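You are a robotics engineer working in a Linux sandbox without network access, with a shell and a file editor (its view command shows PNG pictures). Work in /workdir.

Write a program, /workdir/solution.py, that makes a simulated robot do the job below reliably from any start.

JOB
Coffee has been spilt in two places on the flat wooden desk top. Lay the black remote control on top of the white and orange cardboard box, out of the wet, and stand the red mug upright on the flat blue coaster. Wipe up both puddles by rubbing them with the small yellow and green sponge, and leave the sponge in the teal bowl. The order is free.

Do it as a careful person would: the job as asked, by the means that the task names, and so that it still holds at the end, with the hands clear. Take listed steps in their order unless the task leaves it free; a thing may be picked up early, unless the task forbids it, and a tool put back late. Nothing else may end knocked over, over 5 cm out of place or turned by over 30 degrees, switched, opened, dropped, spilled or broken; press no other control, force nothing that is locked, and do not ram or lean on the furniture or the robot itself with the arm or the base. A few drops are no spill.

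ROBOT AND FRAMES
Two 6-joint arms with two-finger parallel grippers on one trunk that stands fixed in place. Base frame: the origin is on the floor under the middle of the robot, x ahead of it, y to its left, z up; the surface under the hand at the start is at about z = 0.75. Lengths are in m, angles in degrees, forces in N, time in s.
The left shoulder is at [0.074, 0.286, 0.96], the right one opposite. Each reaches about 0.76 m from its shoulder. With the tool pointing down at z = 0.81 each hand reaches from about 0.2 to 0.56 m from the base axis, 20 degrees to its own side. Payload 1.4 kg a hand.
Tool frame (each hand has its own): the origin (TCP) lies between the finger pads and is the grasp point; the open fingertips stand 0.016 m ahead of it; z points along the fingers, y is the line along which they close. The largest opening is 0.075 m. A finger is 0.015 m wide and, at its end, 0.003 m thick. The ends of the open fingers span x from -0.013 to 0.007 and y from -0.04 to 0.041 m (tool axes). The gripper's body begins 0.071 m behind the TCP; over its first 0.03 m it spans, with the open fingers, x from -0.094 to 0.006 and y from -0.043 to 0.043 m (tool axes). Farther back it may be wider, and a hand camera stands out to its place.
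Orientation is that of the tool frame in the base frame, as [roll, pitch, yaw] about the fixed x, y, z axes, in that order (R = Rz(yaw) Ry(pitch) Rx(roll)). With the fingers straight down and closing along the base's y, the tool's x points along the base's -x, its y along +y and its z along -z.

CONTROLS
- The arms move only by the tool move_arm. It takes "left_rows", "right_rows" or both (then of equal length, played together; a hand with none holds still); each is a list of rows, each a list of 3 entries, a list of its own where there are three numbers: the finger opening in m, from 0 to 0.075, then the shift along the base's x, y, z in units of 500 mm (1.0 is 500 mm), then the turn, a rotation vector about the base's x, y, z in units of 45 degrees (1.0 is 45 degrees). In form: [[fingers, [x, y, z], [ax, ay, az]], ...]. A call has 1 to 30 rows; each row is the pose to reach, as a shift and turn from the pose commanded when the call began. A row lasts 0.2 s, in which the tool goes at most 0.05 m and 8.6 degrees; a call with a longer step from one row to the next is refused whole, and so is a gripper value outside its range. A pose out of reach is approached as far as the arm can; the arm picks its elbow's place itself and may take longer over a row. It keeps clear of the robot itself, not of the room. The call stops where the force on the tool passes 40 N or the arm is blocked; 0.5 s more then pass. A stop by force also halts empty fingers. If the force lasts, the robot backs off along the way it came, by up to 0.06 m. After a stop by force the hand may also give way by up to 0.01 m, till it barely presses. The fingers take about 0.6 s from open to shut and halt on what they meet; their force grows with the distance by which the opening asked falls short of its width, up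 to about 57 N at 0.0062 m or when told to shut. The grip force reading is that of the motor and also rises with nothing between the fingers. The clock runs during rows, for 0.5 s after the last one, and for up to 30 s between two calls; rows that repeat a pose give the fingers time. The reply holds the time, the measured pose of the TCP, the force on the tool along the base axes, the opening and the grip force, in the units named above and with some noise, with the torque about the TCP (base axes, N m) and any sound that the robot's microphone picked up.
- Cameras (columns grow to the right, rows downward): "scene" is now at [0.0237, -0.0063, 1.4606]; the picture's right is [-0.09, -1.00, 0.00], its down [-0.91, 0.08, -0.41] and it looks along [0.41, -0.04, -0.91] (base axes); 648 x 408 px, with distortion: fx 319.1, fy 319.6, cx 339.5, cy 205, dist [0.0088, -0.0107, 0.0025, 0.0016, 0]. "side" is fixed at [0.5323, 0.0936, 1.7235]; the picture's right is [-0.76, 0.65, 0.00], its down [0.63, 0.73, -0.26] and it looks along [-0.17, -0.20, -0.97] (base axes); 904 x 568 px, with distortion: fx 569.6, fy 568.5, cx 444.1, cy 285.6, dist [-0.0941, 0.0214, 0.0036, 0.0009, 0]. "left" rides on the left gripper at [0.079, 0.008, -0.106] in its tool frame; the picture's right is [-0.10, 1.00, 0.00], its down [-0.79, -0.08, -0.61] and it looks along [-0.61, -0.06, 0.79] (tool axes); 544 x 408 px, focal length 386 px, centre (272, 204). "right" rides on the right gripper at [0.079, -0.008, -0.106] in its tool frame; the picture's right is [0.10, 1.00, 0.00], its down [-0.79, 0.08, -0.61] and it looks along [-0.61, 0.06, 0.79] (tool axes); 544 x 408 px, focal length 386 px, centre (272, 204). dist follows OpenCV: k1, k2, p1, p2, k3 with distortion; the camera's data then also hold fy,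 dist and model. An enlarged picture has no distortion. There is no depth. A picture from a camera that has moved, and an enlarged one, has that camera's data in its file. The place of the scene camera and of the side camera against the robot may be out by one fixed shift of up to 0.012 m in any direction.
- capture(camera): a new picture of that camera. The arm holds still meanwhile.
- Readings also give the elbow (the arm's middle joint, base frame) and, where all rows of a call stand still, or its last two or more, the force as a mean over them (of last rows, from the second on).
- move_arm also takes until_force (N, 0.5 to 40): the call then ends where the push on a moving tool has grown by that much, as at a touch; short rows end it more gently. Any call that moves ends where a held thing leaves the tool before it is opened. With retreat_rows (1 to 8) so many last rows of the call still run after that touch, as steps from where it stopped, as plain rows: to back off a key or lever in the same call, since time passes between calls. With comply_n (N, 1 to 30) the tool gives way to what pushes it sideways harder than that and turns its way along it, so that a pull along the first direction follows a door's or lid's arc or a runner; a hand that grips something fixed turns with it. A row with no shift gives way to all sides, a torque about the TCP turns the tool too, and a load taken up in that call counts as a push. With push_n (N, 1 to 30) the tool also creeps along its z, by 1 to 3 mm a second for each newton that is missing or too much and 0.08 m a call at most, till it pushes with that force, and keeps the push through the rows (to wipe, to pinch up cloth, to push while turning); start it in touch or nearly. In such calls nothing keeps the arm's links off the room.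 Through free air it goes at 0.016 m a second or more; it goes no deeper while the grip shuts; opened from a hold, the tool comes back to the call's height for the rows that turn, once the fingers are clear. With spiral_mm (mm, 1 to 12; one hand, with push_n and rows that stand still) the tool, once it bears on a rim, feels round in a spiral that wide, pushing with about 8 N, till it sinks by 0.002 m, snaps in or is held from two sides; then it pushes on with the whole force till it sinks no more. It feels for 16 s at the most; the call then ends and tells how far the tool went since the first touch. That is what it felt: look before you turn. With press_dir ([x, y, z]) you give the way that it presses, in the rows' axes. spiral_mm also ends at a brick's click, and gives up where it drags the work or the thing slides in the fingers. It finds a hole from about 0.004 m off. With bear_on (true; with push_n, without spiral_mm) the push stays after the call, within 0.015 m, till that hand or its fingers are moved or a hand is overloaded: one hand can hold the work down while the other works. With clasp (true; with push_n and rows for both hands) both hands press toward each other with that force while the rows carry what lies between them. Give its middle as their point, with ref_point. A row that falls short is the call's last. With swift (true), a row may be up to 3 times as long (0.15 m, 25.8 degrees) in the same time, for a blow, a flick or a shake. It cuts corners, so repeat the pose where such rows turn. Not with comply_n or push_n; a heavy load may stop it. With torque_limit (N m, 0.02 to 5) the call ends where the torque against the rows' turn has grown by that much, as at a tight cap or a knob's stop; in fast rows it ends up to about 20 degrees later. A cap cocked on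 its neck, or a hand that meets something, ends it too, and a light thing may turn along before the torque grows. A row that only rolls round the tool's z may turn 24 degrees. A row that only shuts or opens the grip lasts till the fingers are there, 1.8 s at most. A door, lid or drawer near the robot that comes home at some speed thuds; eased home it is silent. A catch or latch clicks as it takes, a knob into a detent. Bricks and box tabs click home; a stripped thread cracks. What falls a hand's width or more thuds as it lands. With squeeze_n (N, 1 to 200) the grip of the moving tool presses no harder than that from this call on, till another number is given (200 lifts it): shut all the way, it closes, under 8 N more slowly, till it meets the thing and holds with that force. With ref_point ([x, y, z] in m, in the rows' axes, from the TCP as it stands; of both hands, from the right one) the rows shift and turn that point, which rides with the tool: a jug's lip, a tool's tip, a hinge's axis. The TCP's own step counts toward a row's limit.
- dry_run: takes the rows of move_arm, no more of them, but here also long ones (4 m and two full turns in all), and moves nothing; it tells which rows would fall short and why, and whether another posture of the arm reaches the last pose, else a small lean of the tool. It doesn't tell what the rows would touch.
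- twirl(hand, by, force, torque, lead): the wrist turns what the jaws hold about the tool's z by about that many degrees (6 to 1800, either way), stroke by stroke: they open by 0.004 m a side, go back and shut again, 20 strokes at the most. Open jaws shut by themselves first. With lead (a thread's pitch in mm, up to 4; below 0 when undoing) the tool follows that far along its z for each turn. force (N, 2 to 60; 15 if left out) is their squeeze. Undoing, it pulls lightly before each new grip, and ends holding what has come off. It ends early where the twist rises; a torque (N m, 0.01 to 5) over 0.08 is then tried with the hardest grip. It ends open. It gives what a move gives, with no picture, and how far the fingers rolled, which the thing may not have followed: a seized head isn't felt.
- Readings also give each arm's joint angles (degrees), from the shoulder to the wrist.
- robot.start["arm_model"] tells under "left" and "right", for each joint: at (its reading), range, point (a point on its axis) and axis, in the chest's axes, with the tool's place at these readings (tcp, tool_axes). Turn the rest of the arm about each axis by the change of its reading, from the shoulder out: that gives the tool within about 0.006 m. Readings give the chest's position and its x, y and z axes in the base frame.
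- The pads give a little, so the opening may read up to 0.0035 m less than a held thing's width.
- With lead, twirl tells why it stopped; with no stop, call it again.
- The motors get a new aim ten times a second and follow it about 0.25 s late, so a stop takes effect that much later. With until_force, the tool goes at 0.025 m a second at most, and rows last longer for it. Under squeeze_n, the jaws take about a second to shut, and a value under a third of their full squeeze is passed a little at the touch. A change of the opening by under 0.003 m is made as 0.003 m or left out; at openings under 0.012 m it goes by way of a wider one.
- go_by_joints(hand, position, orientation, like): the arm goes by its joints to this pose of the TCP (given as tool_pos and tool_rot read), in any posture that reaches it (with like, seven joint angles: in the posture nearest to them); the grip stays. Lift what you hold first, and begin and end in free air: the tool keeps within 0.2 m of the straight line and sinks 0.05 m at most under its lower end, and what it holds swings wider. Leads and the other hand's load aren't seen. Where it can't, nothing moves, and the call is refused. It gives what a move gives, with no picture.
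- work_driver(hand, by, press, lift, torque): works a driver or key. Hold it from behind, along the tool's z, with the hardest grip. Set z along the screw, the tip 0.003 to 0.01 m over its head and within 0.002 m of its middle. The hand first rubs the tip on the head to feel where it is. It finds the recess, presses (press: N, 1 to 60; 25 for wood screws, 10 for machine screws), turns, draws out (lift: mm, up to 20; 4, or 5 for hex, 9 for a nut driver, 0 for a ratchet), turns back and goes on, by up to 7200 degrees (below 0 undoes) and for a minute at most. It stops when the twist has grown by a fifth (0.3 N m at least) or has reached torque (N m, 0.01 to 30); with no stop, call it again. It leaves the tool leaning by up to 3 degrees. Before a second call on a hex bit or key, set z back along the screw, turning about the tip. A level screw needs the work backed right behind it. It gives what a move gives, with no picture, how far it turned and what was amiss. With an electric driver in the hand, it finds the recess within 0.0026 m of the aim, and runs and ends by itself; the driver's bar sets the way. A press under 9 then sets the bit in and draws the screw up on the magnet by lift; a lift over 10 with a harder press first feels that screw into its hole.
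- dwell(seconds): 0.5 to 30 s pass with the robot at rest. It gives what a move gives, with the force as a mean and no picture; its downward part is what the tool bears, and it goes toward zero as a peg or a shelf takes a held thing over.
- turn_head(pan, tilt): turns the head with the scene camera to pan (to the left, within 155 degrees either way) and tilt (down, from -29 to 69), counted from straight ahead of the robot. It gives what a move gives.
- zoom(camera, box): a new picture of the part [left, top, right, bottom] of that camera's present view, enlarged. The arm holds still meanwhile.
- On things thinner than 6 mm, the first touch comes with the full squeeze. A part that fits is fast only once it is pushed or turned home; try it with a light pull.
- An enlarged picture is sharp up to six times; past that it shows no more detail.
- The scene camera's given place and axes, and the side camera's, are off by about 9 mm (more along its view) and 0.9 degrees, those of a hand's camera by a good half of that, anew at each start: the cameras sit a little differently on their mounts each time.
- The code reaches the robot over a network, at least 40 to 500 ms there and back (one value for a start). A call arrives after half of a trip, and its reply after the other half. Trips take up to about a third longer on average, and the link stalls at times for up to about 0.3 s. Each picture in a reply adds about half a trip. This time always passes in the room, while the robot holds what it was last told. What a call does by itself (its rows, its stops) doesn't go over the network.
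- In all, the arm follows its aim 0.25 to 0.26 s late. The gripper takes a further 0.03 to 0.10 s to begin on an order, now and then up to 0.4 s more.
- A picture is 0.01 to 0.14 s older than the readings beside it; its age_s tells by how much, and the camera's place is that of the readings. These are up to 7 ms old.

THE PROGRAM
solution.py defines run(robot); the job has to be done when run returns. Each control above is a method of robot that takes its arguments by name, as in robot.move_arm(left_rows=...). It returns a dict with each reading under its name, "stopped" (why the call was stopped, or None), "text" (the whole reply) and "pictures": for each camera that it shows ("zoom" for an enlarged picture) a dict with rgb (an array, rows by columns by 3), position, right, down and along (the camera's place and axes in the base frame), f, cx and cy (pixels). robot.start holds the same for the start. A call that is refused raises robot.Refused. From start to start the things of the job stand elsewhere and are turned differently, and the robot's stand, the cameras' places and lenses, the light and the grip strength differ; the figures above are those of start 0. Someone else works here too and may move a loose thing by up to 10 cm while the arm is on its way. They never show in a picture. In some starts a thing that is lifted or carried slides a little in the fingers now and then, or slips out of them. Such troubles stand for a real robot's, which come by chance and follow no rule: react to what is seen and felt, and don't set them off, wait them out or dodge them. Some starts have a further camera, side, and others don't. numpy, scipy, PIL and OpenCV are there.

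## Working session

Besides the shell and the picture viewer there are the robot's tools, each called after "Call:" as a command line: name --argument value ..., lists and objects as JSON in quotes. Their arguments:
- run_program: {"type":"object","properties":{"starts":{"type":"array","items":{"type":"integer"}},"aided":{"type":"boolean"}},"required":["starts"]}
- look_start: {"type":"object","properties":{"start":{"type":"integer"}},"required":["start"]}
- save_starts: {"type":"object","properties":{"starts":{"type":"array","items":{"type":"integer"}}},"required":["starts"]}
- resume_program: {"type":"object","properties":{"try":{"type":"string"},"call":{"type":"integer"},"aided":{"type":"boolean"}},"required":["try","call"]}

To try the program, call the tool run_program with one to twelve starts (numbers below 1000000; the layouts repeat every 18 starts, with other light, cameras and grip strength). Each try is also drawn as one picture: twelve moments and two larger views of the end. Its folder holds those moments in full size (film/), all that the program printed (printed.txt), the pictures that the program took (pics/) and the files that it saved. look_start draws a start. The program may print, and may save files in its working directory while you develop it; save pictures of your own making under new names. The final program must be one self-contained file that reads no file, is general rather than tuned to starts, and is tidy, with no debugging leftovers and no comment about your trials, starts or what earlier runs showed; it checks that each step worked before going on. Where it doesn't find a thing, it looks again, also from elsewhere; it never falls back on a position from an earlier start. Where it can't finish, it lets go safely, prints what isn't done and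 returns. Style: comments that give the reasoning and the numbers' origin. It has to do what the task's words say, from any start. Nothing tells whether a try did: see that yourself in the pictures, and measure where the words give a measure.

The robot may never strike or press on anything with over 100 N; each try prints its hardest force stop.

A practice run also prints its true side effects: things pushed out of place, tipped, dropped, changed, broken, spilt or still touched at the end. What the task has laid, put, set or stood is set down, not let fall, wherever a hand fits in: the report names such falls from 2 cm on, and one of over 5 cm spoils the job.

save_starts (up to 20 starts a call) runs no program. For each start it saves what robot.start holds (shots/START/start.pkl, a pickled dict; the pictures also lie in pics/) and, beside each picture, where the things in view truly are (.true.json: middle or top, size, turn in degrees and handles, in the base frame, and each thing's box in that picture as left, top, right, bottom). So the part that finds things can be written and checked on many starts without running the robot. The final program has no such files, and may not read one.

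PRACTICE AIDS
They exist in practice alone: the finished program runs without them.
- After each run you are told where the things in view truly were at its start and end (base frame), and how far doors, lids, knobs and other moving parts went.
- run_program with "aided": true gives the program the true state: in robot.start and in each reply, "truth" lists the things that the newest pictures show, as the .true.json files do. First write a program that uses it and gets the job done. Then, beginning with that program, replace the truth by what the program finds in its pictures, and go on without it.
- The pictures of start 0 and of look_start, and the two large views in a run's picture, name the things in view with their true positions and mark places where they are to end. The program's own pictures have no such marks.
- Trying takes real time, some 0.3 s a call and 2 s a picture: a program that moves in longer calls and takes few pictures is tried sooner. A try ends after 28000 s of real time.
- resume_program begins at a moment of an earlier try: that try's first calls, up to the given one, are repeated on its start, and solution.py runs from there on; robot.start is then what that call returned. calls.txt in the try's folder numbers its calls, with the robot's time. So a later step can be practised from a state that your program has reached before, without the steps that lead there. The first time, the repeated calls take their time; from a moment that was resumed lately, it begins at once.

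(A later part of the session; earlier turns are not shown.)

Call:
run_program --starts '[3,9,19,20,22,25,30,31]' --aided true

```text
start 3: the program ran to its end; ended at 232 s after 197 calls; force stops 0; side effects: none; picture: runs/009_start3/film.png
truly, at the start (base frame, m): remote control middle [0.49, 0.05, 0.76], turned -90.0 degrees; thermal box middle [0.482, 0.183, 0.783], turned 86.0 degrees; mug middle [0.352, 0.247, 0.8], turned -56.0 degrees; printed coaster middle [0.61, 0.15, 0.76], turned -176.0 degrees; sponge middle [0.361, -0.19, 0.766]; food bowl middle [0.505, -0.214, 0.771], turned 7.0 degrees; remote control dimmer key middle [0.485, 0.041, 0.771], slid to -0.0 (shut 0.0, open 0.002); remote control brighter key middle [0.51, 0.059, 0.771], slid to -0.0 (shut 0.0, open 0.002); remote control input key middle [0.535, 0.041, 0.771], slid to -0.0 (shut 0.0, open 0.002); remote control power key middle [0.558, 0.059, 0.771], slid to -0.0 (shut 0.0, open 0.002); black keyboard mute key middle [0.45, 0.422, 0.774], slid to -0.0 (shut 0.0, open 0.004); black keyboard number pad enter key middle [0.469, 0.422, 0.774], slid to -0.0 (shut 0.0, open 0.004); black keyboard number pad dot key middle [0.45, 0.441, 0.774], slid to -0.0 (shut 0.0, open 0.004); black keyboard calc key middle [0.488, 0.423, 0.774], slid to -0.0 (shut 0.0, open 0.004); black keyboard number pad three key middle [0.469, 0.441, 0.774], slid to -0.0 (shut 0.0, open 0.004); black keyboard number pad zero key middle [0.449, 0.46, 0.774], slid to -0.0 (shut 0.0, open 0.004)
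truly, at the end (base frame, m): remote control middle [0.485, 0.2, 0.823], turned -180.0 degrees; thermal box middle [0.482, 0.183, 0.783], turned 86.0 degrees; mug middle [0.633, 0.145, 0.814], turned -7.0 degrees; printed coaster middle [0.61, 0.15, 0.76], turned -176.0 degrees; sponge middle [0.505, -0.213, 0.778]; food bowl middle [0.505, -0.214, 0.771], turned 7.0 degrees; gamepad right stick middle [0.352, 0.548, 0.799], turned to -0.0 degrees (shut -20.0, open 20.0); gamepad two key middle [0.375, 0.524, 0.79], slid to -0.0 (shut 0.0, open 0.002); gamepad one key middle [0.38, 0.539, 0.79], slid to -0.0 (shut 0.0, open 0.002); gamepad left stick middle [0.343, 0.591, 0.799], turned to -0.0 degrees (shut -20.0, open 20.0); gamepad pause key middle [0.374, 0.575, 0.791], slid to -0.0 (shut 0.0, open 0.002); gamepad middle [0.341, 0.569, 0.773], turned -78.0 degrees; gamepad cross key middle [0.36, 0.618, 0.791], slid to -0.0 (shut 0.0, open 0.002); black keyboard number pad dot key middle [0.45, 0.441, 0.774], slid to -0.0 (shut 0.0, open 0.004); black keyboard number pad zero key middle [0.449, 0.46, 0.774], slid to -0.0 (shut 0.0, open 0.004); black keyboard mute key middle [0.45, 0.422, 0.774], slid to -0.0 (shut 0.0, open 0.004)
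truly, parts that move: remote control dimmer key slides from 0 (shut) to 2 (open) mm: -0 at the start, -0 to -0 on the way, -0 at the end; remote control brighter key slides from 0 (shut) to 2 (open) mm: -0 at the start, -0 to -0 on the way, -0 at the end; remote control input key slides from 0 (shut) to 2 (open) mm: -0 at the start, -0 to -0 on the way, -0 at the end; remote control power key slides from 0 (shut) to 2 (open) mm: -0 at the start, -0 to -0 on the way, -0 at the end; black keyboard mute key slides from 0 (shut) to 4 (open) mm: -0 at the start, -0 to -0 on the way, -0 at the end; black keyboard number pad enter key slides from 0 (shut) to 4 (open) mm: -0 at the start, -0 to -0 on the way, -0 at the end; black keyboard number pad dot key slides from 0 (shut) to 4 (open) mm: -0 at the start, -0 to -0 on the way, -0 at the end; black keyboard calc key slides from 0 (shut) to 4 (open) mm: -0 at the start, -0 to -0 on the way, -0 at the end
While standing the mug on the coaster: the mug has been moved.
While laying the remote on the box: the left hand has met something on its way down.
  STOP 141.7 stopped in row 2 (right hand): the held thing left the tool; the comma
All is done.

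start 9: the program ran to its end; ended at 208 s after 173 calls; force stops 0; side effects: none; picture: runs/009_start9/film.png
truly, at the start (base frame, m): remote control middle [0.54, 0.05, 0.76], turned -90.0 degrees; thermal box middle [0.525, 0.31, 0.783], turned -162.0 degrees; mug middle [0.402, 0.165, 0.8], turned 177.0 degrees; printed coaster middle [0.696, 0.173, 0.76], turned -105.0 degrees; sponge middle [0.406, -0.198, 0.766]; food bowl middle [0.555, -0.214, 0.771], turned -82.0 degrees; remote control dimmer key middle [0.535, 0.041, 0.771], slid to -0.0 (shut 0.0, open 0.002); remote control brighter key middle [0.56, 0.059, 0.771], slid to -0.0 (shut 0.0, open 0.002); remote control input key middle [0.585, 0.041, 0.771], slid to -0.0 (shut 0.0, open 0.002); remote control power key middle [0.608, 0.059, 0.771], slid to -0.0 (shut 0.0, open 0.002); black keyboard mute key middle [0.5, 0.422, 0.774], slid to -0.0 (shut 0.0, open 0.004); black keyboard number pad enter key middle [0.519, 0.422, 0.774], slid to -0.0 (shut 0.0, open 0.004); black keyboard number pad dot key middle [0.5, 0.441, 0.774], slid to -0.0 (shut 0.0, open 0.004); black keyboard calc key middle [0.538, 0.423, 0.774], slid to -0.0 (shut 0.0, open 0.004); black keyboard number pad three key middle [0.519, 0.441, 0.774], slid to -0.0 (shut 0.0, open 0.004); black keyboard number pad zero key middle [0.499, 0.46, 0.774], slid to -0.0 (shut 0.0, open 0.004)
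truly, at the end (base frame, m): remote control middle [0.513, 0.298, 0.823], turned -72.0 degrees; thermal box middle [0.525, 0.31, 0.783], turned -162.0 degrees; mug middle [0.687, 0.186, 0.814], turned 133.0 degrees; printed coaster middle [0.696, 0.173, 0.76], turned -105.0 degrees; sponge middle [0.557, -0.215, 0.778]; food bowl middle [0.556, -0.214, 0.771], turned -82.0 degrees; gamepad right stick middle [0.402, 0.548, 0.799], turned to 0.0 degrees (shut -20.0, open 20.0); gamepad two key middle [0.425, 0.524, 0.79], slid to -0.0 (shut 0.0, open 0.002); gamepad left stick middle [0.393, 0.591, 0.799], turned to 0.0 degrees (shut -20.0, open 20.0); gamepad one key middle [0.43, 0.539, 0.79], slid to -0.0 (shut 0.0, open 0.002); gamepad middle [0.391, 0.569, 0.773], turned -78.0 degrees; gamepad pause key middle [0.424, 0.575, 0.791], slid to -0.0 (shut 0.0, open 0.002); gamepad cross key middle [0.41, 0.618, 0.791], slid to -0.0 (shut 0.0, open 0.002); black keyboard mute key middle [0.5, 0.422, 0.774], slid to -0.0 (shut 0.0, open 0.004); black keyboard number pad dot key middle [0.5, 0.441, 0.774], slid to -0.0 (shut 0.0, open 0.004); remote control dimmer key middle [0.511, 0.288, 0.834], slid to -0.0 (shut 0.0, open 0.002)
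truly, parts that move: remote control dimmer key slides from 0 (shut) to 2 (open) mm: -0 at the start, -0 to -0 on the way, -0 at the end; remote control brighter key slides from 0 (shut) to 2 (open) mm: -0 at the start, -0 to -0 on the way, -0 at the end; remote control input key slides from 0 (shut) to 2 (open) mm: -0 at the start, -0 to -0 on the way, -0 at the end; remote control power key slides from 0 (shut) to 2 (open) mm: -0 at the start, -0 to -0 on the way, -0 at the end; black keyboard mute key slides from 0 (shut) to 4 (open) mm: -0 at the start, -0 to -0 on the way, -0 at the end; black keyboard number pad enter key slides from 0 (shut) to 4 (open) mm: -0 at the start, -0 to -0 on the way, -0 at the end; black keyboard number pad dot key slides from 0 (shut) to 4 (open) mm: -0 at the start, -0 to -0 on the way, -0 at the end; black keyboard calc key slides from 0 (shut) to 4 (open) mm: -0 at the start, -0 to -0 on the way, -0 at the end
  STOP 99.6 stopped in row 2 (right hand): the held thing left the tool; the comma
All is done.

start 19: the program ran to its end; ended at 254 s after 182 calls; force stops 0; side effects: boom mic was changed; picture: runs/009_start19/film.png
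truly, at the start (base frame, m): remote control middle [0.44, -0.015, 0.76], turned -88.0 degrees; thermal box middle [0.459, 0.183, 0.783], turned -71.0 degrees; mug middle [0.312, 0.164, 0.8], turned -5.0 degrees; printed coaster middle [0.606, 0.127, 0.76], turned -2.0 degrees; sponge middle [0.287, -0.198, 0.766]; food bowl middle [0.503, -0.259, 0.771], turned -8.0 degrees; remote control dimmer key middle [0.435, -0.024, 0.771], slid to -0.0 (shut 0.0, open 0.002); remote control brighter key middle [0.46, -0.005, 0.771], slid to -0.0 (shut 0.0, open 0.002); remote control input key middle [0.485, -0.022, 0.771], slid to -0.0 (shut 0.0, open 0.002); remote control power key middle [0.508, -0.003, 0.771], slid to -0.0 (shut 0.0, open 0.002); lower boom arm middle [0.6, -0.406, 1.029], turned to -0.0 degrees (shut -25.0, open 20.0); upper boom arm middle [0.598, -0.118, 1.251], turned to -0.0 degrees (shut -20.0, open 45.0); black keyboard mute key middle [0.4, 0.372, 0.774], slid to -0.0 (shut 0.0, open 0.004); black keyboard number pad enter key middle [0.419, 0.372, 0.774], slid to -0.0 (shut 0.0, open 0.004); black keyboard number pad dot key middle [0.4, 0.391, 0.774], slid to -0.0 (shut 0.0, open 0.004); black keyboard calc key middle [0.438, 0.373, 0.774], slid to -0.0 (shut 0.0, open 0.004)
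truly, at the end (base frame, m): remote control middle [0.462, 0.189, 0.823], turned -162.0 degrees; thermal box middle [0.459, 0.183, 0.783], turned -71.0 degrees; mug middle [0.316, 0.182, 0.8], turned 8.0 degrees; printed coaster middle [0.606, 0.127, 0.76], turned -2.0 degrees; sponge middle [0.503, -0.26, 0.781]; food bowl middle [0.503, -0.259, 0.771], turned -8.0 degrees; gamepad right stick middle [0.302, 0.498, 0.799], turned to 0.0 degrees (shut -20.0, open 20.0); gamepad left stick middle [0.293, 0.541, 0.799], turned to 0.0 degrees (shut -20.0, open 20.0); gamepad pause key middle [0.324, 0.525, 0.791], slid to -0.0 (shut 0.0, open 0.002); gamepad middle [0.291, 0.519, 0.773], turned -78.0 degrees; gamepad cross key middle [0.31, 0.568, 0.791], slid to -0.0 (shut 0.0, open 0.002); black keyboard right key middle [0.399, 0.429, 0.774], slid to -0.0 (shut 0.0, open 0.004); black keyboard down key middle [0.398, 0.448, 0.774], slid to -0.0 (shut 0.0, open 0.004); black keyboard number pad zero key middle [0.399, 0.41, 0.774], slid to -0.0 (shut 0.0, open 0.004); black keyboard left key middle [0.398, 0.467, 0.774], slid to -0.0 (shut 0.0, open 0.004); black keyboard number pad dot key middle [0.4, 0.391, 0.774], slid to -0.0 (shut 0.0, open 0.004)
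truly, parts that move: remote control dimmer key slides from 0 (shut) to 2 (open) mm: -0 at the start, -0 to -0 on the way, -0 at the end; remote control brighter key slides from 0 (shut) to 2 (open) mm: -0 at the start, -0 to -0 on the way, -0 at the end; remote control input key slides from 0 (shut) to 2 (open) mm: -0 at the start, -0 to -0 on the way, -0 at the end; remote control power key slides from 0 (shut) to 2 (open) mm: -0 at the start, -0 to -0 on the way, -0 at the end; lower boom arm turns from -25 (shut) to 20 (open) degrees: -0 at the start, -25 to -0 on the way, -25 at the end; upper boom arm turns from -20 (shut) to 45 (open) degrees: -0 at the start, -0 to 28.2 on the way, 28.2 at the end; black keyboard mute key slides from 0 (shut) to 4 (open) mm: -0 at the start, -0 to -0 on the way, -0 at the end; black keyboard number pad enter key slides from 0 (shut) to 4 (open) mm: -0 at the start, -0 to -0 on the way, -0 at the end
e box: the left hand has met something on its way down.
  STOP 77.3 stopped in row 16 (left hand): the arm was blocked (forearm on somethi
While clearing the left hand away: the left arm was stopped: stopped in row 16 (left hand): the arm was blocked (forearm on something outside); the commanded pose is now the measured one.
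  STOP 79.9 stopped in row 2 (left hand): the arm was blocked (forearm on somethin
While clearing the left hand away: the left arm was stopped: stopped in row 2 (left hand): the arm was blocked (forearm on something outside); the commanded pose is now the measured one.
  STOP 82.3 stopped in row 3 (left hand): the arm was blocked (forearm on somethin
While clearing the left hand away: the left arm was stopped: stopped in row 3 (left hand): the arm was blocked (forearm on something outside); the commanded pose is now the measured one.
  STOP 84.7 stopped in row 3 (left hand): the arm was blocked (forearm on somethin
While clearing the left hand away: the left arm was stopped: stopped in row 3 (left hand): the arm was blocked (forearm on something outside); the commanded pose is now the measured one.
  STOP 89.1 stopped in row 7 (left hand): the arm was blocked (forearm on somethin
While laying the remote on the box: the left arm was stopped: stopped in row 7 (left hand): the arm was blocked (forearm on something outside); the commanded pose is now the measured one.
  STOP 91.4 stopped in row 4 (left hand): the arm was blocked; the commanded pose 
While clearing the left hand away: the left arm was stopped: stopped in row 4 (left hand): the arm was blocked; the commanded pose is now the measured one.
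  STOP 93.6 stopped in row 3 (left hand): the arm was blocked (forearm on somethin
While clearing the left hand away: the left arm was stopped: stopped in row 3 (left hand): the arm was blocked (forearm on something outside); the commanded pose is now the measured one.
  STOP 95.8 stopped in row 3 (left hand): the arm was blocked (forearm on somethin
While clearing the left hand away: the left arm was stopped: stopped in row 3 (left hand): the arm was blocked (forearm on something outside); the commanded pose is now the measured one.
  STOP 143.4 stopped in row 9 (left hand): the arm was blocked; the commanded pose 
While clearing the left hand away: the left arm was stopped: stopped in row 9 (left hand): the arm was blocked; the commanded pose is now the measured one.
Not done: standing the mug on the coaster; laying the remote on the box.

start 20: the program crashed; ended at 0 s after 1 calls; force stops 0; side effects: sponge was laid on the spill, not wiped over it; picture: runs/009_start20/film.png
truly, at the start (base frame, m): remote control middle [0.49, 0.0, 0.76], turned -90.0 degrees; thermal box middle [0.472, 0.179, 0.783], turned -83.0 degrees; mug middle [0.334, 0.122, 0.8], turned -166.0 degrees; printed coaster middle [0.624, 0.186, 0.76], turned -41.0 degrees; sponge middle [0.318, -0.17, 0.766]; food bowl middle [0.461, -0.339, 0.771], turned -92.0 degrees; remote control dimmer key middle [0.485, -0.009, 0.771], slid to -0.0 (shut 0.0, open 0.002); remote control brighter key middle [0.51, 0.009, 0.771], slid to -0.0 (shut 0.0, open 0.002); remote control input key middle [0.535, -0.009, 0.771], slid to -0.0 (shut 0.0, open 0.002); remote control power key middle [0.558, 0.009, 0.771], slid to -0.0 (shut 0.0, open 0.002); black keyboard mute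 key middle [0.45, 0.372, 0.774], slid to -0.0 (shut 0.0, open 0.004); leather wallet middle [0.663, -0.087, 0.757]; black keyboard number pad enter key middle [0.469, 0.372, 0.774], slid to -0.0 (shut 0.0, open 0.004); lower boom arm middle [0.65, -0.406, 1.029], turned to -0.0 degrees (shut -25.0, open 20.0); upper boom arm middle [0.648, -0.118, 1.251], turned to -0.0 degrees (shut -20.0, open 45.0); black keyboard number pad dot key middle [0.45, 0.391, 0.774], slid to -0.0 (shut 0.0, open 0.004)
truly, at the end (base frame, m): remote control middle [0.49, 0.0, 0.76], turned -90.0 degrees; thermal box middle [0.472, 0.179, 0.783], turned -83.0 degrees; mug middle [0.334, 0.122, 0.8], turned -166.0 degrees; printed coaster middle [0.624, 0.186, 0.76], turned -41.0 degrees; sponge middle [0.318, -0.17, 0.766]; food bowl middle [0.461, -0.339, 0.771], turned -92.0 degrees; remote control dimmer key middle [0.485, -0.009, 0.771], slid to -0.0 (shut 0.0, open 0.002); remote control brighter key middle [0.51, 0.009, 0.771], slid to -0.0 (shut 0.0, open 0.002); remote control input key middle [0.535, -0.009, 0.771], slid to -0.0 (shut 0.0, open 0.002); remote control power key middle [0.558, 0.009, 0.771], slid to -0.0 (shut 0.0, open 0.002); black keyboard mute key middle [0.45, 0.372, 0.774], slid to -0.0 (shut 0.0, open 0.004); leather wallet middle [0.663, -0.087, 0.757]; black keyboard number pad enter key middle [0.469, 0.372, 0.774], slid to -0.0 (shut 0.0, open 0.004); lower boom arm middle [0.65, -0.406, 1.029], turned to -0.0 degrees (shut -25.0, open 20.0); upper boom arm middle [0.648, -0.118, 1.251], turned to -0.0 degrees (shut -20.0, open 45.0); black keyboard number pad dot key middle [0.45, 0.391, 0.774], slid to -0.0 (shut 0.0, open 0.004)
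truly, parts that move: remote control dimmer key slides from 0 (shut) to 2 (open) mm: -0 at the start, -0 to -0 on the way, -0 at the end; remote control brighter key slides from 0 (shut) to 2 (open) mm: -0 at the start, -0 to -0 on the way, -0 at the end; remote control input key slides from 0 (shut) to 2 (open) mm: -0 at the start, -0 to -0 on the way, -0 at the end; remote control power key slides from 0 (shut) to 2 (open) mm: -0 at the start, -0 to -0 on the way, -0 at the end; black keyboard mute key slides from 0 (shut) to 4 (open) mm: -0 at the start, -0 to -0 on the way, -0 at the end; black keyboard number pad enter key slides from 0 (shut) to 4 (open) mm: -0 at the start, -0 to -0 on the way, -0 at the end; lower boom arm turns from -25 (shut) to 20 (open) degrees: -0 at the start, -0 to -0 on the way, -0 at the end; upper boom arm turns from -20 (shut) to 45 (open) degrees: -0 at the start, -0 to -0 on the way, -0 at the end
Traceback (most recent call last):
  File "solution.py", line 636, in send
    reply = self.robot.move_arm(**{self.side + "_rows": rows})
  File "solution.py", line 1334, in call
    r=f(**kw); s.log.append((name,kw,r))
Refused: 0.0751 is not a number from 0 to 0.075

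During handling of the above exception, another exception occurred:

Traceback (most recent call last):
  File "solution.py", line 1355, in run
    try: _run(robot)
         ~~~~^^^^^^^
  File "solution.py", line 1321, in run
    job = Job(robot)
  File "solution.py", line 1040, in __init__
    arm.move(self.parked(arm), 0.045)
    ~~~~~~~~^^^^^^^^^^^^^^^^^^^^^^^^^
  File "solution.py", line 669, in move
    self.play([self.between(self.pose, end, k / rows) for k in range(1, rows + 1)])
    ~~~~~~~~~^^^^^^^^^^^^^^^^^^^^^^^^^^^^^^^^^^^^^^^^^^^^^^^^^^^^^^^^^^^^^^^^^^^^^^
  File "solution.py", line 614, in play
    aims = aims[self.send(aims[:20]):]
                ~~~~~~~~~^^^^^^^^^^^
  File "solution.py", line 638, in send
    self.halt(refusal)
    ~~~~~~~~~^^^^^^^^^
  File "solution.py", line 655, in halt
    raise Setback(f"the {self.side} arm was stopped: {reason}")
<run_path>.Setback: the left arm was stopped: 0.0751 is not a number from 0 to 0.075

start 22: the program ran to its end; ended at 194 s after 171 calls; force stops 0; side effects: none; picture: runs/009_start22/film.png
truly, at the start (base frame, m): remote control middle [0.494, -0.061, 0.76], turned -83.0 degrees; thermal box middle [0.413, 0.202, 0.783], turned -159.0 degrees; mug middle [0.452, 0.04, 0.8], turned 170.0 degrees; printed coaster middle [0.614, 0.077, 0.76], turned -5.0 degrees; sponge middle [0.351, -0.214, 0.766]; food bowl middle [0.445, -0.358, 0.771], turned -81.0 degrees; remote control dimmer key middle [0.49, -0.071, 0.771], slid to -0.0 (shut 0.0, open 0.002); remote control brighter key middle [0.513, -0.05, 0.771], slid to -0.0 (shut 0.0, open 0.002); remote control input key middle [0.54, -0.065, 0.771], slid to -0.0 (shut 0.0, open 0.002); remote control power key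 middle [0.561, -0.044, 0.771], slid to -0.0 (shut 0.0, open 0.002); black keyboard mute key middle [0.45, 0.322, 0.774], slid to -0.0 (shut 0.0, open 0.004); black keyboard number pad enter key middle [0.469, 0.322, 0.774], slid to -0.0 (shut 0.0, open 0.004); black keyboard number pad dot key middle [0.45, 0.341, 0.774], slid to -0.0 (shut 0.0, open 0.004); leather wallet middle [0.663, -0.137, 0.757]; lower boom arm middle [0.65, -0.456, 1.029], turned to -0.0 degrees (shut -25.0, open 20.0); black keyboard calc key middle [0.488, 0.323, 0.774], slid to -0.0 (shut 0.0, open 0.004)
truly, at the end (base frame, m): remote control middle [0.418, 0.202, 0.823], turned -70.0 degrees; thermal box middle [0.413, 0.202, 0.783], turned -159.0 degrees; mug middle [0.61, 0.093, 0.814], turned 117.0 degrees; printed coaster middle [0.614, 0.077, 0.76], turned -5.0 degrees; sponge middle [0.445, -0.358, 0.78]; food bowl middle [0.445, -0.358, 0.771], turned -81.0 degrees; gamepad right stick middle [0.352, 0.448, 0.799], turned to -0.0 degrees (shut -20.0, open 20.0); gamepad left stick middle [0.343, 0.491, 0.799], turned to -0.0 degrees (shut -20.0, open 20.0); gamepad pause key middle [0.374, 0.475, 0.791], slid to -0.0 (shut 0.0, open 0.002); gamepad one key middle [0.38, 0.439, 0.79], slid to -0.0 (shut 0.0, open 0.002); gamepad middle [0.341, 0.469, 0.773], turned -78.0 degrees; gamepad cross key middle [0.36, 0.518, 0.791], slid to -0.0 (shut 0.0, open 0.002); black keyboard right ctrl key middle [0.447, 0.436, 0.774], slid to -0.0 (shut 0.0, open 0.004); black keyboard fn key middle [0.447, 0.455, 0.774], slid to -0.0 (shut 0.0, open 0.004); black keyboard left key middle [0.448, 0.417, 0.774], slid to -0.0 (shut 0.0, open 0.004); black keyboard right alt key middle [0.446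, 0.474, 0.774], slid to -0.0 (shut 0.0, open 0.004)
truly, parts that move: remote control dimmer key slides from 0 (shut) to 2 (open) mm: -0 at the start, -0 to -0 on the way, -0 at the end; remote control brighter key slides from 0 (shut) to 2 (open) mm: -0 at the start, -0 to -0 on the way, -0 at the end; remote control input key slides from 0 (shut) to 2 (open) mm: -0 at the start, -0 to -0 on the way, -0 at the end; remote control power key slides from 0 (shut) to 2 (open) mm: -0 at the start, -0 to -0 on the way, -0 at the end; black keyboard mute key slides from 0 (shut) to 4 (open) mm: -0 at the start, -0 to -0 on the way, -0 at the end; black keyboard number pad enter key slides from 0 (shut) to 4 (open) mm: -0 at the start, -0 to -0 on the way, -0 at the end; black keyboard number pad dot key slides from 0 (shut) to 4 (open) mm: -0 at the start, -0 to -0 on the way, -0 at the end; lower boom arm turns from -25 (shut) to 20 (open) degrees: -0 at the start, -0 to -0 on the way, -0 at the end
While laying the remote on the box: there is no way to take the remote where it has to go.
While laying the remote on the box: there is no way to take the remote where it has to go.
Not done: laying the remote on the box.

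start 25: the program crashed; ended at 0 s after 1 calls; force stops 0; side effects: sponge was laid on the spill, not wiped over it; picture: runs/009_start25/film.png
truly, at the start (base frame, m): remote control middle [0.455, -0.005, 0.76], turned -83.0 degrees; thermal box middle [0.43, 0.17, 0.783], turned -90.0 degrees; mug middle [0.326, 0.126, 0.8], turned 87.0 degrees; printed coaster middle [0.574, 0.204, 0.76], turned 116.0 degrees; sponge middle [0.288, -0.182, 0.766]; food bowl middle [0.482, -0.246, 0.771], turned 88.0 degrees; remote control dimmer key middle [0.451, -0.015, 0.771], slid to -0.0 (shut 0.0, open 0.002); remote control brighter key middle [0.474, 0.006, 0.771], slid to -0.0 (shut 0.0, open 0.002); remote control input key middle [0.501, -0.009, 0.771], slid to -0.0 (shut 0.0, open 0.002); remote control power key middle [0.521, 0.012, 0.771], slid to -0.0 (shut 0.0, open 0.002); black keyboard mute key middle [0.4, 0.372, 0.774], slid to -0.0 (shut 0.0, open 0.004); leather wallet middle [0.613, -0.087, 0.757]; black keyboard number pad enter key middle [0.419, 0.372, 0.774], slid to -0.0 (shut 0.0, open 0.004); black keyboard number pad dot key middle [0.4, 0.391, 0.774], slid to -0.0 (shut 0.0, open 0.004); upper boom arm middle [0.598, -0.118, 1.251], turned to -0.0 degrees (shut -20.0, open 45.0); black keyboard calc key middle [0.438, 0.373, 0.774], slid to -0.0 (shut 0.0, open 0.004)
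truly, at the end (base frame, m): remote control middle [0.455, -0.005, 0.76], turned -83.0 degrees; thermal box middle [0.43, 0.17, 0.783], turned -90.0 degrees; mug middle [0.326, 0.126, 0.8], turned 87.0 degrees; printed coaster middle [0.574, 0.204, 0.76], turned 116.0 degrees; sponge middle [0.288, -0.182, 0.766]; food bowl middle [0.482, -0.246, 0.771], turned 88.0 degrees; remote control dimmer key middle [0.451, -0.015, 0.771], slid to -0.0 (shut 0.0, open 0.002); remote control brighter key middle [0.474, 0.006, 0.771], slid to -0.0 (shut 0.0, open 0.002); remote control input key middle [0.501, -0.009, 0.771], slid to -0.0 (shut 0.0, open 0.002); remote control power key middle [0.521, 0.012, 0.771], slid to -0.0 (shut 0.0, open 0.002); black keyboard mute key middle [0.4, 0.372, 0.774], slid to -0.0 (shut 0.0, open 0.004); leather wallet middle [0.613, -0.087, 0.757]; black keyboard number pad enter key middle [0.419, 0.372, 0.774], slid to -0.0 (shut 0.0, open 0.004); black keyboard number pad dot key middle [0.4, 0.391, 0.774], slid to -0.0 (shut 0.0, open 0.004); upper boom arm middle [0.598, -0.118, 1.251], turned to -0.0 degrees (shut -20.0, open 45.0); black keyboard calc key middle [0.438, 0.373, 0.774], slid to -0.0 (shut 0.0, open 0.004)
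truly, parts that move: remote control dimmer key slides from 0 (shut) to 2 (open) mm: -0 at the start, -0 to -0 on the way, -0 at the end; remote control brighter key slides from 0 (shut) to 2 (open) mm: -0 at the start, -0 to -0 on the way, -0 at the end; remote control input key slides from 0 (shut) to 2 (open) mm: -0 at the start, -0 to -0 on the way, -0 at the end; remote control power key slides from 0 (shut) to 2 (open) mm: -0 at the start, -0 to -0 on the way, -0 at the end; black keyboard mute key slides from 0 (shut) to 4 (open) mm: -0 at the start, -0 to -0 on the way, -0 at the end; black keyboard number pad enter key slides from 0 (shut) to 4 (open) mm: -0 at the start, -0 to -0 on the way, -0 at the end; black keyboard number pad dot key slides from 0 (shut) to 4 (open) mm: -0 at the start, -0 to -0 on the way, -0 at the end; upper boom arm turns from -20 (shut) to 45 (open) degrees: -0 at the start, -0 to -0 on the way, -0 at the end
Traceback (most recent call last):
  File "solution.py", line 636, in send
    reply = self.robot.move_arm(**{self.side + "_rows": rows})
  File "solution.py", line 1334, in call
    r=f(**kw); s.log.append((name,kw,r))
Refused: 0.0751 is not a number from 0 to 0.075

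During handling of the above exception, another exception occurred:

Traceback (most recent call last):
  File "solution.py", line 1355, in run
    try: _run(robot)
         ~~~~^^^^^^^
  File "solution.py", line 1321, in run
    job = Job(robot)
  File "solution.py", line 1040, in __init__
    arm.move(self.parked(arm), 0.045)
    ~~~~~~~~^^^^^^^^^^^^^^^^^^^^^^^^^
  File "solution.py", line 669, in move
    self.play([self.between(self.pose, end, k / rows) for k in range(1, rows + 1)])
    ~~~~~~~~~^^^^^^^^^^^^^^^^^^^^^^^^^^^^^^^^^^^^^^^^^^^^^^^^^^^^^^^^^^^^^^^^^^^^^^
  File "solution.py", line 614, in play
    aims = aims[self.send(aims[:20]):]
                ~~~~~~~~~^^^^^^^^^^^
  File "solution.py", line 638, in send
    self.halt(refusal)
    ~~~~~~~~~^^^^^^^^^
  File "solution.py", line 655, in halt
    raise Setback(f"the {self.side} arm was stopped: {reason}")
<run_path>.Setback: the left arm was stopped: 0.0751 is not a number from 0 to 0.075

start 30: the program crashed; ended at 0 s after 1 calls; force stops 0; side effects: sponge was laid on the spill, not wiped over it; picture: runs/009_start30/film.png
truly, at the start (base frame, m): remote control middle [0.49, 0.0, 0.76], turned -90.0 degrees; thermal box middle [0.494, 0.156, 0.783], turned -84.0 degrees; mug middle [0.36, 0.131, 0.8], turned 89.0 degrees; printed coaster middle [0.632, 0.126, 0.76], turned -65.0 degrees; sponge middle [0.362, -0.213, 0.766]; food bowl middle [0.507, -0.262, 0.771], turned -162.0 degrees; remote control dimmer key middle [0.485, -0.009, 0.771], slid to -0.0 (shut 0.0, open 0.002); remote control brighter key middle [0.51, 0.009, 0.771], slid to -0.0 (shut 0.0, open 0.002); remote control input key middle [0.535, -0.009, 0.771], slid to -0.0 (shut 0.0, open 0.002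); remote control power key middle [0.558, 0.009, 0.771], slid to -0.0 (shut 0.0, open 0.002); black keyboard mute key middle [0.45, 0.372, 0.774], slid to -0.0 (shut 0.0, open 0.004); black keyboard number pad enter key middle [0.469, 0.372, 0.774], slid to -0.0 (shut 0.0, open 0.004); black keyboard number pad dot key middle [0.45, 0.391, 0.774], slid to -0.0 (shut 0.0, open 0.004); black keyboard calc key middle [0.488, 0.373, 0.774], slid to -0.0 (shut 0.0, open 0.004); black keyboard number pad three key middle [0.469, 0.391, 0.774], slid to -0.0 (shut 0.0, open 0.004); black keyboard plus key middle [0.507, 0.373, 0.774], slid to -0.0 (shut 0.0, open 0.004)
truly, at the end (base frame, m): remote control middle [0.49, 0.0, 0.76], turned -90.0 degrees; thermal box middle [0.494, 0.156, 0.783], turned -84.0 degrees; mug middle [0.36, 0.131, 0.8], turned 89.0 degrees; printed coaster middle [0.632, 0.126, 0.76], turned -65.0 degrees; sponge middle [0.362, -0.213, 0.766]; food bowl middle [0.507, -0.262, 0.771], turned -162.0 degrees; remote control dimmer key middle [0.485, -0.009, 0.771], slid to -0.0 (shut 0.0, open 0.002); remote control brighter key middle [0.51, 0.009, 0.771], slid to -0.0 (shut 0.0, open 0.002); remote control input key middle [0.535, -0.009, 0.771], slid to -0.0 (shut 0.0, open 0.002); remote control power key middle [0.558, 0.009, 0.771], slid to -0.0 (shut 0.0, open 0.002); black keyboard mute key middle [0.45, 0.372, 0.774], slid to -0.0 (shut 0.0, open 0.004); black keyboard number pad enter key middle [0.469, 0.372, 0.774], slid to -0.0 (shut 0.0, open 0.004); black keyboard number pad dot key middle [0.45, 0.391, 0.774], slid to -0.0 (shut 0.0, open 0.004); black keyboard calc key middle [0.488, 0.373, 0.774], slid to -0.0 (shut 0.0, open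 0.004); black keyboard number pad three key middle [0.469, 0.391, 0.774], slid to -0.0 (shut 0.0, open 0.004); black keyboard plus key middle [0.507, 0.373, 0.774], slid to -0.0 (shut 0.0, open 0.004)
truly, parts that move: remote control dimmer key slides from 0 (shut) to 2 (open) mm: -0 at the start, -0 to -0 on the way, -0 at the end; remote control brighter key slides from 0 (shut) to 2 (open) mm: -0 at the start, -0 to -0 on the way, -0 at the end; remote control input key slides from 0 (shut) to 2 (open) mm: -0 at the start, -0 to -0 on the way, -0 at the end; remote control power key slides from 0 (shut) to 2 (open) mm: -0 at the start, -0 to -0 on the way, -0 at the end; black keyboard mute key slides from 0 (shut) to 4 (open) mm: -0 at the start, -0 to -0 on the way, -0 at the end; black keyboard number pad enter key slides from 0 (shut) to 4 (open) mm: -0 at the start, -0 to -0 on the way, -0 at the end; black keyboard number pad dot key slides from 0 (shut) to 4 (open) mm: -0 at the start, -0 to -0 on the way, -0 at the end; black keyboard calc key slides from 0 (shut) to 4 (open) mm: -0 at the start, -0 to -0 on the way, -0 at the end
Traceback (most recent call last):
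  File "solution.py", line 636, in send
    reply = self.robot.move_arm(**{self.side + "_rows": rows})
  File "solution.py", line 1334, in call
    r=f(**kw); s.log.append((name,kw,r))
Refused: 0.0751 is not a number from 0 to 0.075

During handling of the above exception, another exception occurred:

Traceback (most recent call last):
  File "solution.py", line 1355, in run
    try: _run(robot)
         ~~~~^^^^^^^
  File "solution.py", line 1321, in run
    job = Job(robot)
  File "solution.py", line 1040, in __init__
    arm.move(self.parked(arm), 0.045)
    ~~~~~~~~^^^^^^^^^^^^^^^^^^^^^^^^^
  File "solution.py", line 669, in move
    self.play([self.between(self.pose, end, k / rows) for k in range(1, rows + 1)])
    ~~~~~~~~~^^^^^^^^^^^^^^^^^^^^^^^^^^^^^^^^^^^^^^^^^^^^^^^^^^^^^^^^^^^^^^^^^^^^^^
  File "solution.py", line 614, in play
    aims = aims[self.send(aims[:20]):]
                ~~~~~~~~~^^^^^^^^^^^
  File "solution.py", line 638, in send
    self.halt(refusal)
    ~~~~~~~~~^^^^^^^^^
  File "solution.py", line 655, in halt
    raise Setback(f"the {self.side} arm was stopped: {reason}")
<run_path>.Setback: the left arm was stopped: 0.0751 is not a number from 0 to 0.075

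start 31: the program crashed; ended at 0 s after 1 calls; force stops 0; side effects: sponge was laid on the spill, not wiped over it; picture: runs/009_start31/film.png
truly, at the start (base frame, m): remote control middle [0.54, 0.0, 0.76], turned -90.0 degrees; thermal box middle [0.532, 0.147, 0.783], turned -80.0 degrees; mug middle [0.399, 0.077, 0.8], turned -90.0 degrees; printed coaster middle [0.683, 0.121, 0.76], turned -64.0 degrees; sponge middle [0.39, -0.203, 0.766]; food bowl middle [0.56, -0.266, 0.771], turned -77.0 degrees; remote control dimmer key middle [0.535, -0.009, 0.771], slid to -0.0 (shut 0.0, open 0.002); remote control brighter key middle [0.56, 0.009, 0.771], slid to -0.0 (shut 0.0, open 0.002); remote control input key middle [0.585, -0.009, 0.771], slid to -0.0 (shut 0.0, open 0.002); remote control power key middle [0.608, 0.009, 0.771], slid to -0.0 (shut 0.0, open 0.002)
truly, at the end (base frame, m): remote control middle [0.54, 0.0, 0.76], turned -90.0 degrees; thermal box middle [0.532, 0.147, 0.783], turned -80.0 degrees; mug middle [0.399, 0.077, 0.8], turned -90.0 degrees; printed coaster middle [0.683, 0.121, 0.76], turned -64.0 degrees; sponge middle [0.39, -0.203, 0.766]; food bowl middle [0.56, -0.266, 0.771], turned -77.0 degrees; remote control dimmer key middle [0.535, -0.009, 0.771], slid to -0.0 (shut 0.0, open 0.002); remote control brighter key middle [0.56, 0.009, 0.771], slid to -0.0 (shut 0.0, open 0.002); remote control input key middle [0.585, -0.009, 0.771], slid to -0.0 (shut 0.0, open 0.002); remote control power key middle [0.608, 0.009, 0.771], slid to -0.0 (shut 0.0, open 0.002)
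truly, parts that move: remote control dimmer key slides from 0 (shut) to 2 (open) mm: -0 at the start, -0 to -0 on the way, -0 at the end; remote control brighter key slides from 0 (shut) to 2 (open) mm: -0 at the start, -0 to -0 on the way, -0 at the end; remote control input key slides from 0 (shut) to 2 (open) mm: -0 at the start, -0 to -0 on the way, -0 at the end; remote control power key slides from 0 (shut) to 2 (open) mm: -0 at the start, -0 to -0 on the way, -0 at the end
Traceback (most recent call last):
  File "solution.py", line 636, in send
    reply = self.robot.move_arm(**{self.side + "_rows": rows})
  File "solution.py", line 1334, in call
    r=f(**kw); s.log.append((name,kw,r))
Refused: 0.0751 is not a number from 0 to 0.075

During handling of the above exception, another exception occurred:

Traceback (most recent call last):
  File "solution.py", line 1355, in run
    try: _run(robot)
         ~~~~^^^^^^^
  File "solution.py", line 1321, in run
    job = Job(robot)
  File "solution.py", line 1040, in __init__
    arm.move(self.parked(arm), 0.045)
    ~~~~~~~~^^^^^^^^^^^^^^^^^^^^^^^^^
  File "solution.py", line 669, in move
    self.play([self.between(self.pose, end, k / rows) for k in range(1, rows + 1)])
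    ~~~~~~~~~^^^^^^^^^^^^^^^^^^^^^^^^^^^^^^^^^^^^^^^^^^^^^^^^^^^^^^^^^^^^^^^^^^^^^^
  File "solution.py", line 614, in play
    aims = aims[self.send(aims[:20]):]
                ~~~~~~~~~^^^^^^^^^^^
  File "solution.py", line 638, in send
    self.halt(refusal)
    ~~~~~~~~~^^^^^^^^^
  File "solution.py", line 655, in halt
    raise Setback(f"the {self.side} arm was stopped: {reason}")
<run_path>.Setback: the left arm was stopped: 0.0751 is not a number from 0 to 0.075
```

```bash
cd /workdir/dev; cat ../runs/009_start19/printed.txt | cut -c1-150 | head -8; python3 tl.py 009_start19 9 68 | cut -c1-190
```

```text
  STOP 29.0 stopped in row 5 (left hand): the held thing left the tool; the comman
While standing the mug on the coaster: the left arm was stopped: stopped in row 5 (left hand): the held thing left the tool; the commanded pose is now
While standing the mug on the coaster: the left hand has met something on its way down.
While standing the mug on the coaster: the left hand has met something on its way down.
While laying the remote on the box: the left hand has met something on its way down.
  STOP 77.3 stopped in row 16 (left hand): the arm was blocked (forearm on somethi
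While clearing the left hand away: the left arm was stopped: stopped in row 16 (left hand): the arm was blocked (forearm on something outside); the co
  STOP 79.9 stopped in row 2 (left hand): the arm was blocked (forearm on somethin
9 z:scene
10 17s l n13 [0.259 0.196 0.894] lag[1 3 2] h-43 t50 w50.0 g0 F[ 1 -1  3] 
11 z:scene
12 c:left
13 19s l n5 [0.316 0.188 0.875] lag[-5  1 -4] h-44 t49 w50.0 g0 F[-3 -1  0] 
14 c:left
15 21s l n1 [0.324 0.188 0.868] lag[-5  1 -3] h-44 t49 w50.0 g0 F[-6 -1  1] 
16 22s l n1 [0.33  0.186 0.866] lag[2 0 4] h-44 t50 w50.0 g0 F[1 0 2] 
17 23s l n1 [0.322 0.188 0.857] lag[1 0 2] h-44 t50 w50.0 g0 F[0 0 2] 
18 24s l n1 [0.323 0.188 0.85 ] lag[2 1 3] h-44 t50 w50.0 g0 F[0 0 3] 
19 25s l n1 [0.321 0.187 0.842] lag[0 0 3] h-44 t50 w50.0 g0 F[1 2 2] 
20 26s l n1 [0.324 0.187 0.839] lag[1 0 3] h-44 t50 w50.0 g0 F[-2  0  4] 
21 27s l n2 [0.322 0.186 0.839] lag[ 0 -2  3] h-44 t50 w7.5 g53 F[-1  1  2]  mug[0.317, 0.162, 0.801],6.0,0
22 29s l n5 [0.321 0.189 0.88 ] lag[-2  3 -4] h-44 t49 w0.0 g40 F[ 0  1 -1] stopped in row 5 (left hand): the held thing left the tool;  mug[0.316, 0.182, 0.8],8.0,0
23 30s l n3 [0.319 0.188 0.926] lag[-1 -1 -4] h-44 t49 w0.0 g41 F[-1  0 -3] 
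24 34s l n13 [0.24  0.427 0.999] lag[ 0 -3 -1] h30 t0 w75.0 g0 F[ 0 -2 -1] 
25 z:scene
26 39s l n11 [0.27  0.266 0.921] lag[22 58 29] h-15 t30 w50.0 g0 F[3 1 2] 
27 z:scene
28 c:left
29 41s l n5 [0.333 0.27  0.91 ] lag[18 58 27] h-15 t30 w50.0 g0 F[-4  0 -2] 
30 c:left
31 43s l n1 [0.333 0.264 0.905] lag[23 59 30] h-15 t30 w50.0 g0 F[5 1 1] 
32 44s l n3 [0.338 0.271 0.955] lag[20 58 25] h-15 t30 w50.0 g0 F[-1 -1 -4] 
33 47s l n11 [0.285 0.458 1.016] lag[45 28 16] h33 t10 w75.0 g0 F[-4 -2 -2] 
34 z:scene
35 52s l n11 [0.293 0.246 0.91 ] lag[48 32 18] h-22 t39 w50.0 g0 F[3 0 2] 
36 z:scene
37 c:left
38 55s l n6 [0.365 0.237 0.89 ] lag[43 30 13] h-23 t39 w50.0 g0 F[-4  0  0] 
39 c:left
40 56s l n1 [0.361 0.23  0.886] lag[47 30 17] h-23 t39 w50.0 g0 F[5 1 1] 
41 58s l n3 [0.367 0.238 0.943] lag[46 30 13] h-23 t39 w50.0 g0 F[ 3 -1 -2] 
42 61s l n11 [0.287 0.457 1.016] lag[47 27 16] h33 t10 w75.0 g0 F[-4 -2 -3] 
43 z:scene
44 67s l n14 [0.401 0.012 0.876] lag[47 30 17] h9 t23 w66.0 g0 F[0 2 0]  wal[0.613, -0.087, 0.757],None,None
45 z:scene
46 c:left
47 70s l n7 [0.485 0.015 0.823] lag[47 28 23] h11 t24 w66.0 g0 F[-9  6  0] 
48 c:left
49 71s l n1 [0.483 0.012 0.819] lag[51 32 27] h11 t24 w66.0 g0 F[1 0 2] 
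50 73s l n6 [0.486 0.017 0.921] lag[46 30 -9] h10 t24 w66.0 g0 F[-3  2  0] 
51 77s l n16 [0.31  0.405 0.989] lag[ 70 -25 -11] h21 t10 w75.0 g0 F[-2 -3 -2] stopped in row 16 (left hand): the arm was blocked (forearm ['the left forearm leant on something, up to 36 N',
52 79s l n3 [0.303 0.383 0.981] lag[ -7 -22  -8] h17 t5 w75.0 g0 F[  9 -14   0] ['the left forearm leant on something, up to 17 N', 'hardest press of base, trunk or arm so far: 36 N', 'stops
53 80s l n2 [0.278 0.378 0.997] lag[ 38 -52  -3] h15 t1 w75.0 g0 F[ 3 -3  2] stopped in row 2 (left hand): the arm was blocked (forearm o['the left forearm leant on something, up to 46 N', '
54 81s l n1 [0.279 0.378 0.996] lag[ 1  0 -1] h15 t2 w75.0 g0 F[ 2 -2  2] ['hardest press of base, trunk or arm so far: 45 N', 'stops so far: 2']
55 82s l n3 [0.273 0.378 0.998] lag[ 33 -52  -2] h15 t0 w75.0 g0 F[ 1 -5  0] stopped in row 3 (left hand): the arm was blocked (forearm o['the left forearm leant on something, up to 46 N', '
56 83s l n1 [0.273 0.377 0.998] lag[ 0 -1  0] h15 t0 w75.0 g0 F[ 1 -3  1] ['hardest press of base, trunk or arm so far: 45 N', 'stops so far: 3']
57 85s l n3 [0.27  0.376 0.999] lag[ 30 -54  -1] h15 t0 w75.0 g0 F[ 1 -8 -2] stopped in row 3 (left hand): the arm was blocked (forearm o['the left forearm leant on something, up to 45 N', '
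58 z:scene
59 89s l n13 [0.363 0.289 0.955] lag[ 14 304  96] h14 t12 w66.0 g0 F[-1  0 -1] stopped in row 7 (left hand): the arm was blocked (forearm o['the left forearm leant on something, up to 27 N',
60 90s l n1 [0.362 0.29  0.954] lag[-2  2  0] h14 t12 w66.0 g0 F[-2  1 -1] ['hardest press of base, trunk or arm so far: 45 N', 'stops so far: 5']
61 91s l n5 [0.326 0.308 0.958] lag[  86 -122  -42] h9 t4 w75.0 g0 F[-2 -3 -1] stopped in row 4 (left hand): the arm was blocked; the comma['the left forearm leant on something, up to 39 N',
62 92s l n1 [0.326 0.307 0.958] lag[ 0 -1  0] h9 t4 w75.0 g0 F[ 0 -4  0] ['hardest press of base, trunk or arm so far: 45 N', 'stops so far: 6']
63 94s l n4 [0.319 0.31  0.96 ] lag[  79 -120  -40] h7 t2 w75.0 g0 F[ 0 -2  0] stopped in row 3 (left hand): the arm was blocked (forearm o['the left forearm leant on something, up to 35 N',
64 94s l n1 [0.319 0.308 0.96 ] lag[ 0 -1  0] h7 t2 w75.0 g0 F[ 7 -3  2] ['hardest press of base, trunk or arm so far: 45 N', 'stops so far: 7']
65 96s l n4 [0.31  0.315 0.962] lag[  70 -115  -38] h5 t0 w75.0 g0 F[1 0 0] stopped in row 3 (left hand): the arm was blocked (forearm o['the left forearm leant on something, up to 31 N', 'h
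66 97s l n1 [0.31  0.315 0.962] lag[0 0 0] h5 t0 w75.0 g0 F[ 1 -1  0] ['hardest press of base, trunk or arm so far: 45 N', 'stops so far: 8']
67 98s l n4 [0.24  0.427 0.999] lag[ 0 -3 -1] h30 t1 w75.0 g0 F[ 0 -1 -2] ['the left forearm leant on something, up to 15 N', 'hardest press of base, trunk or arm so far: 45 N', 'stops so fa
68 z:scene
```

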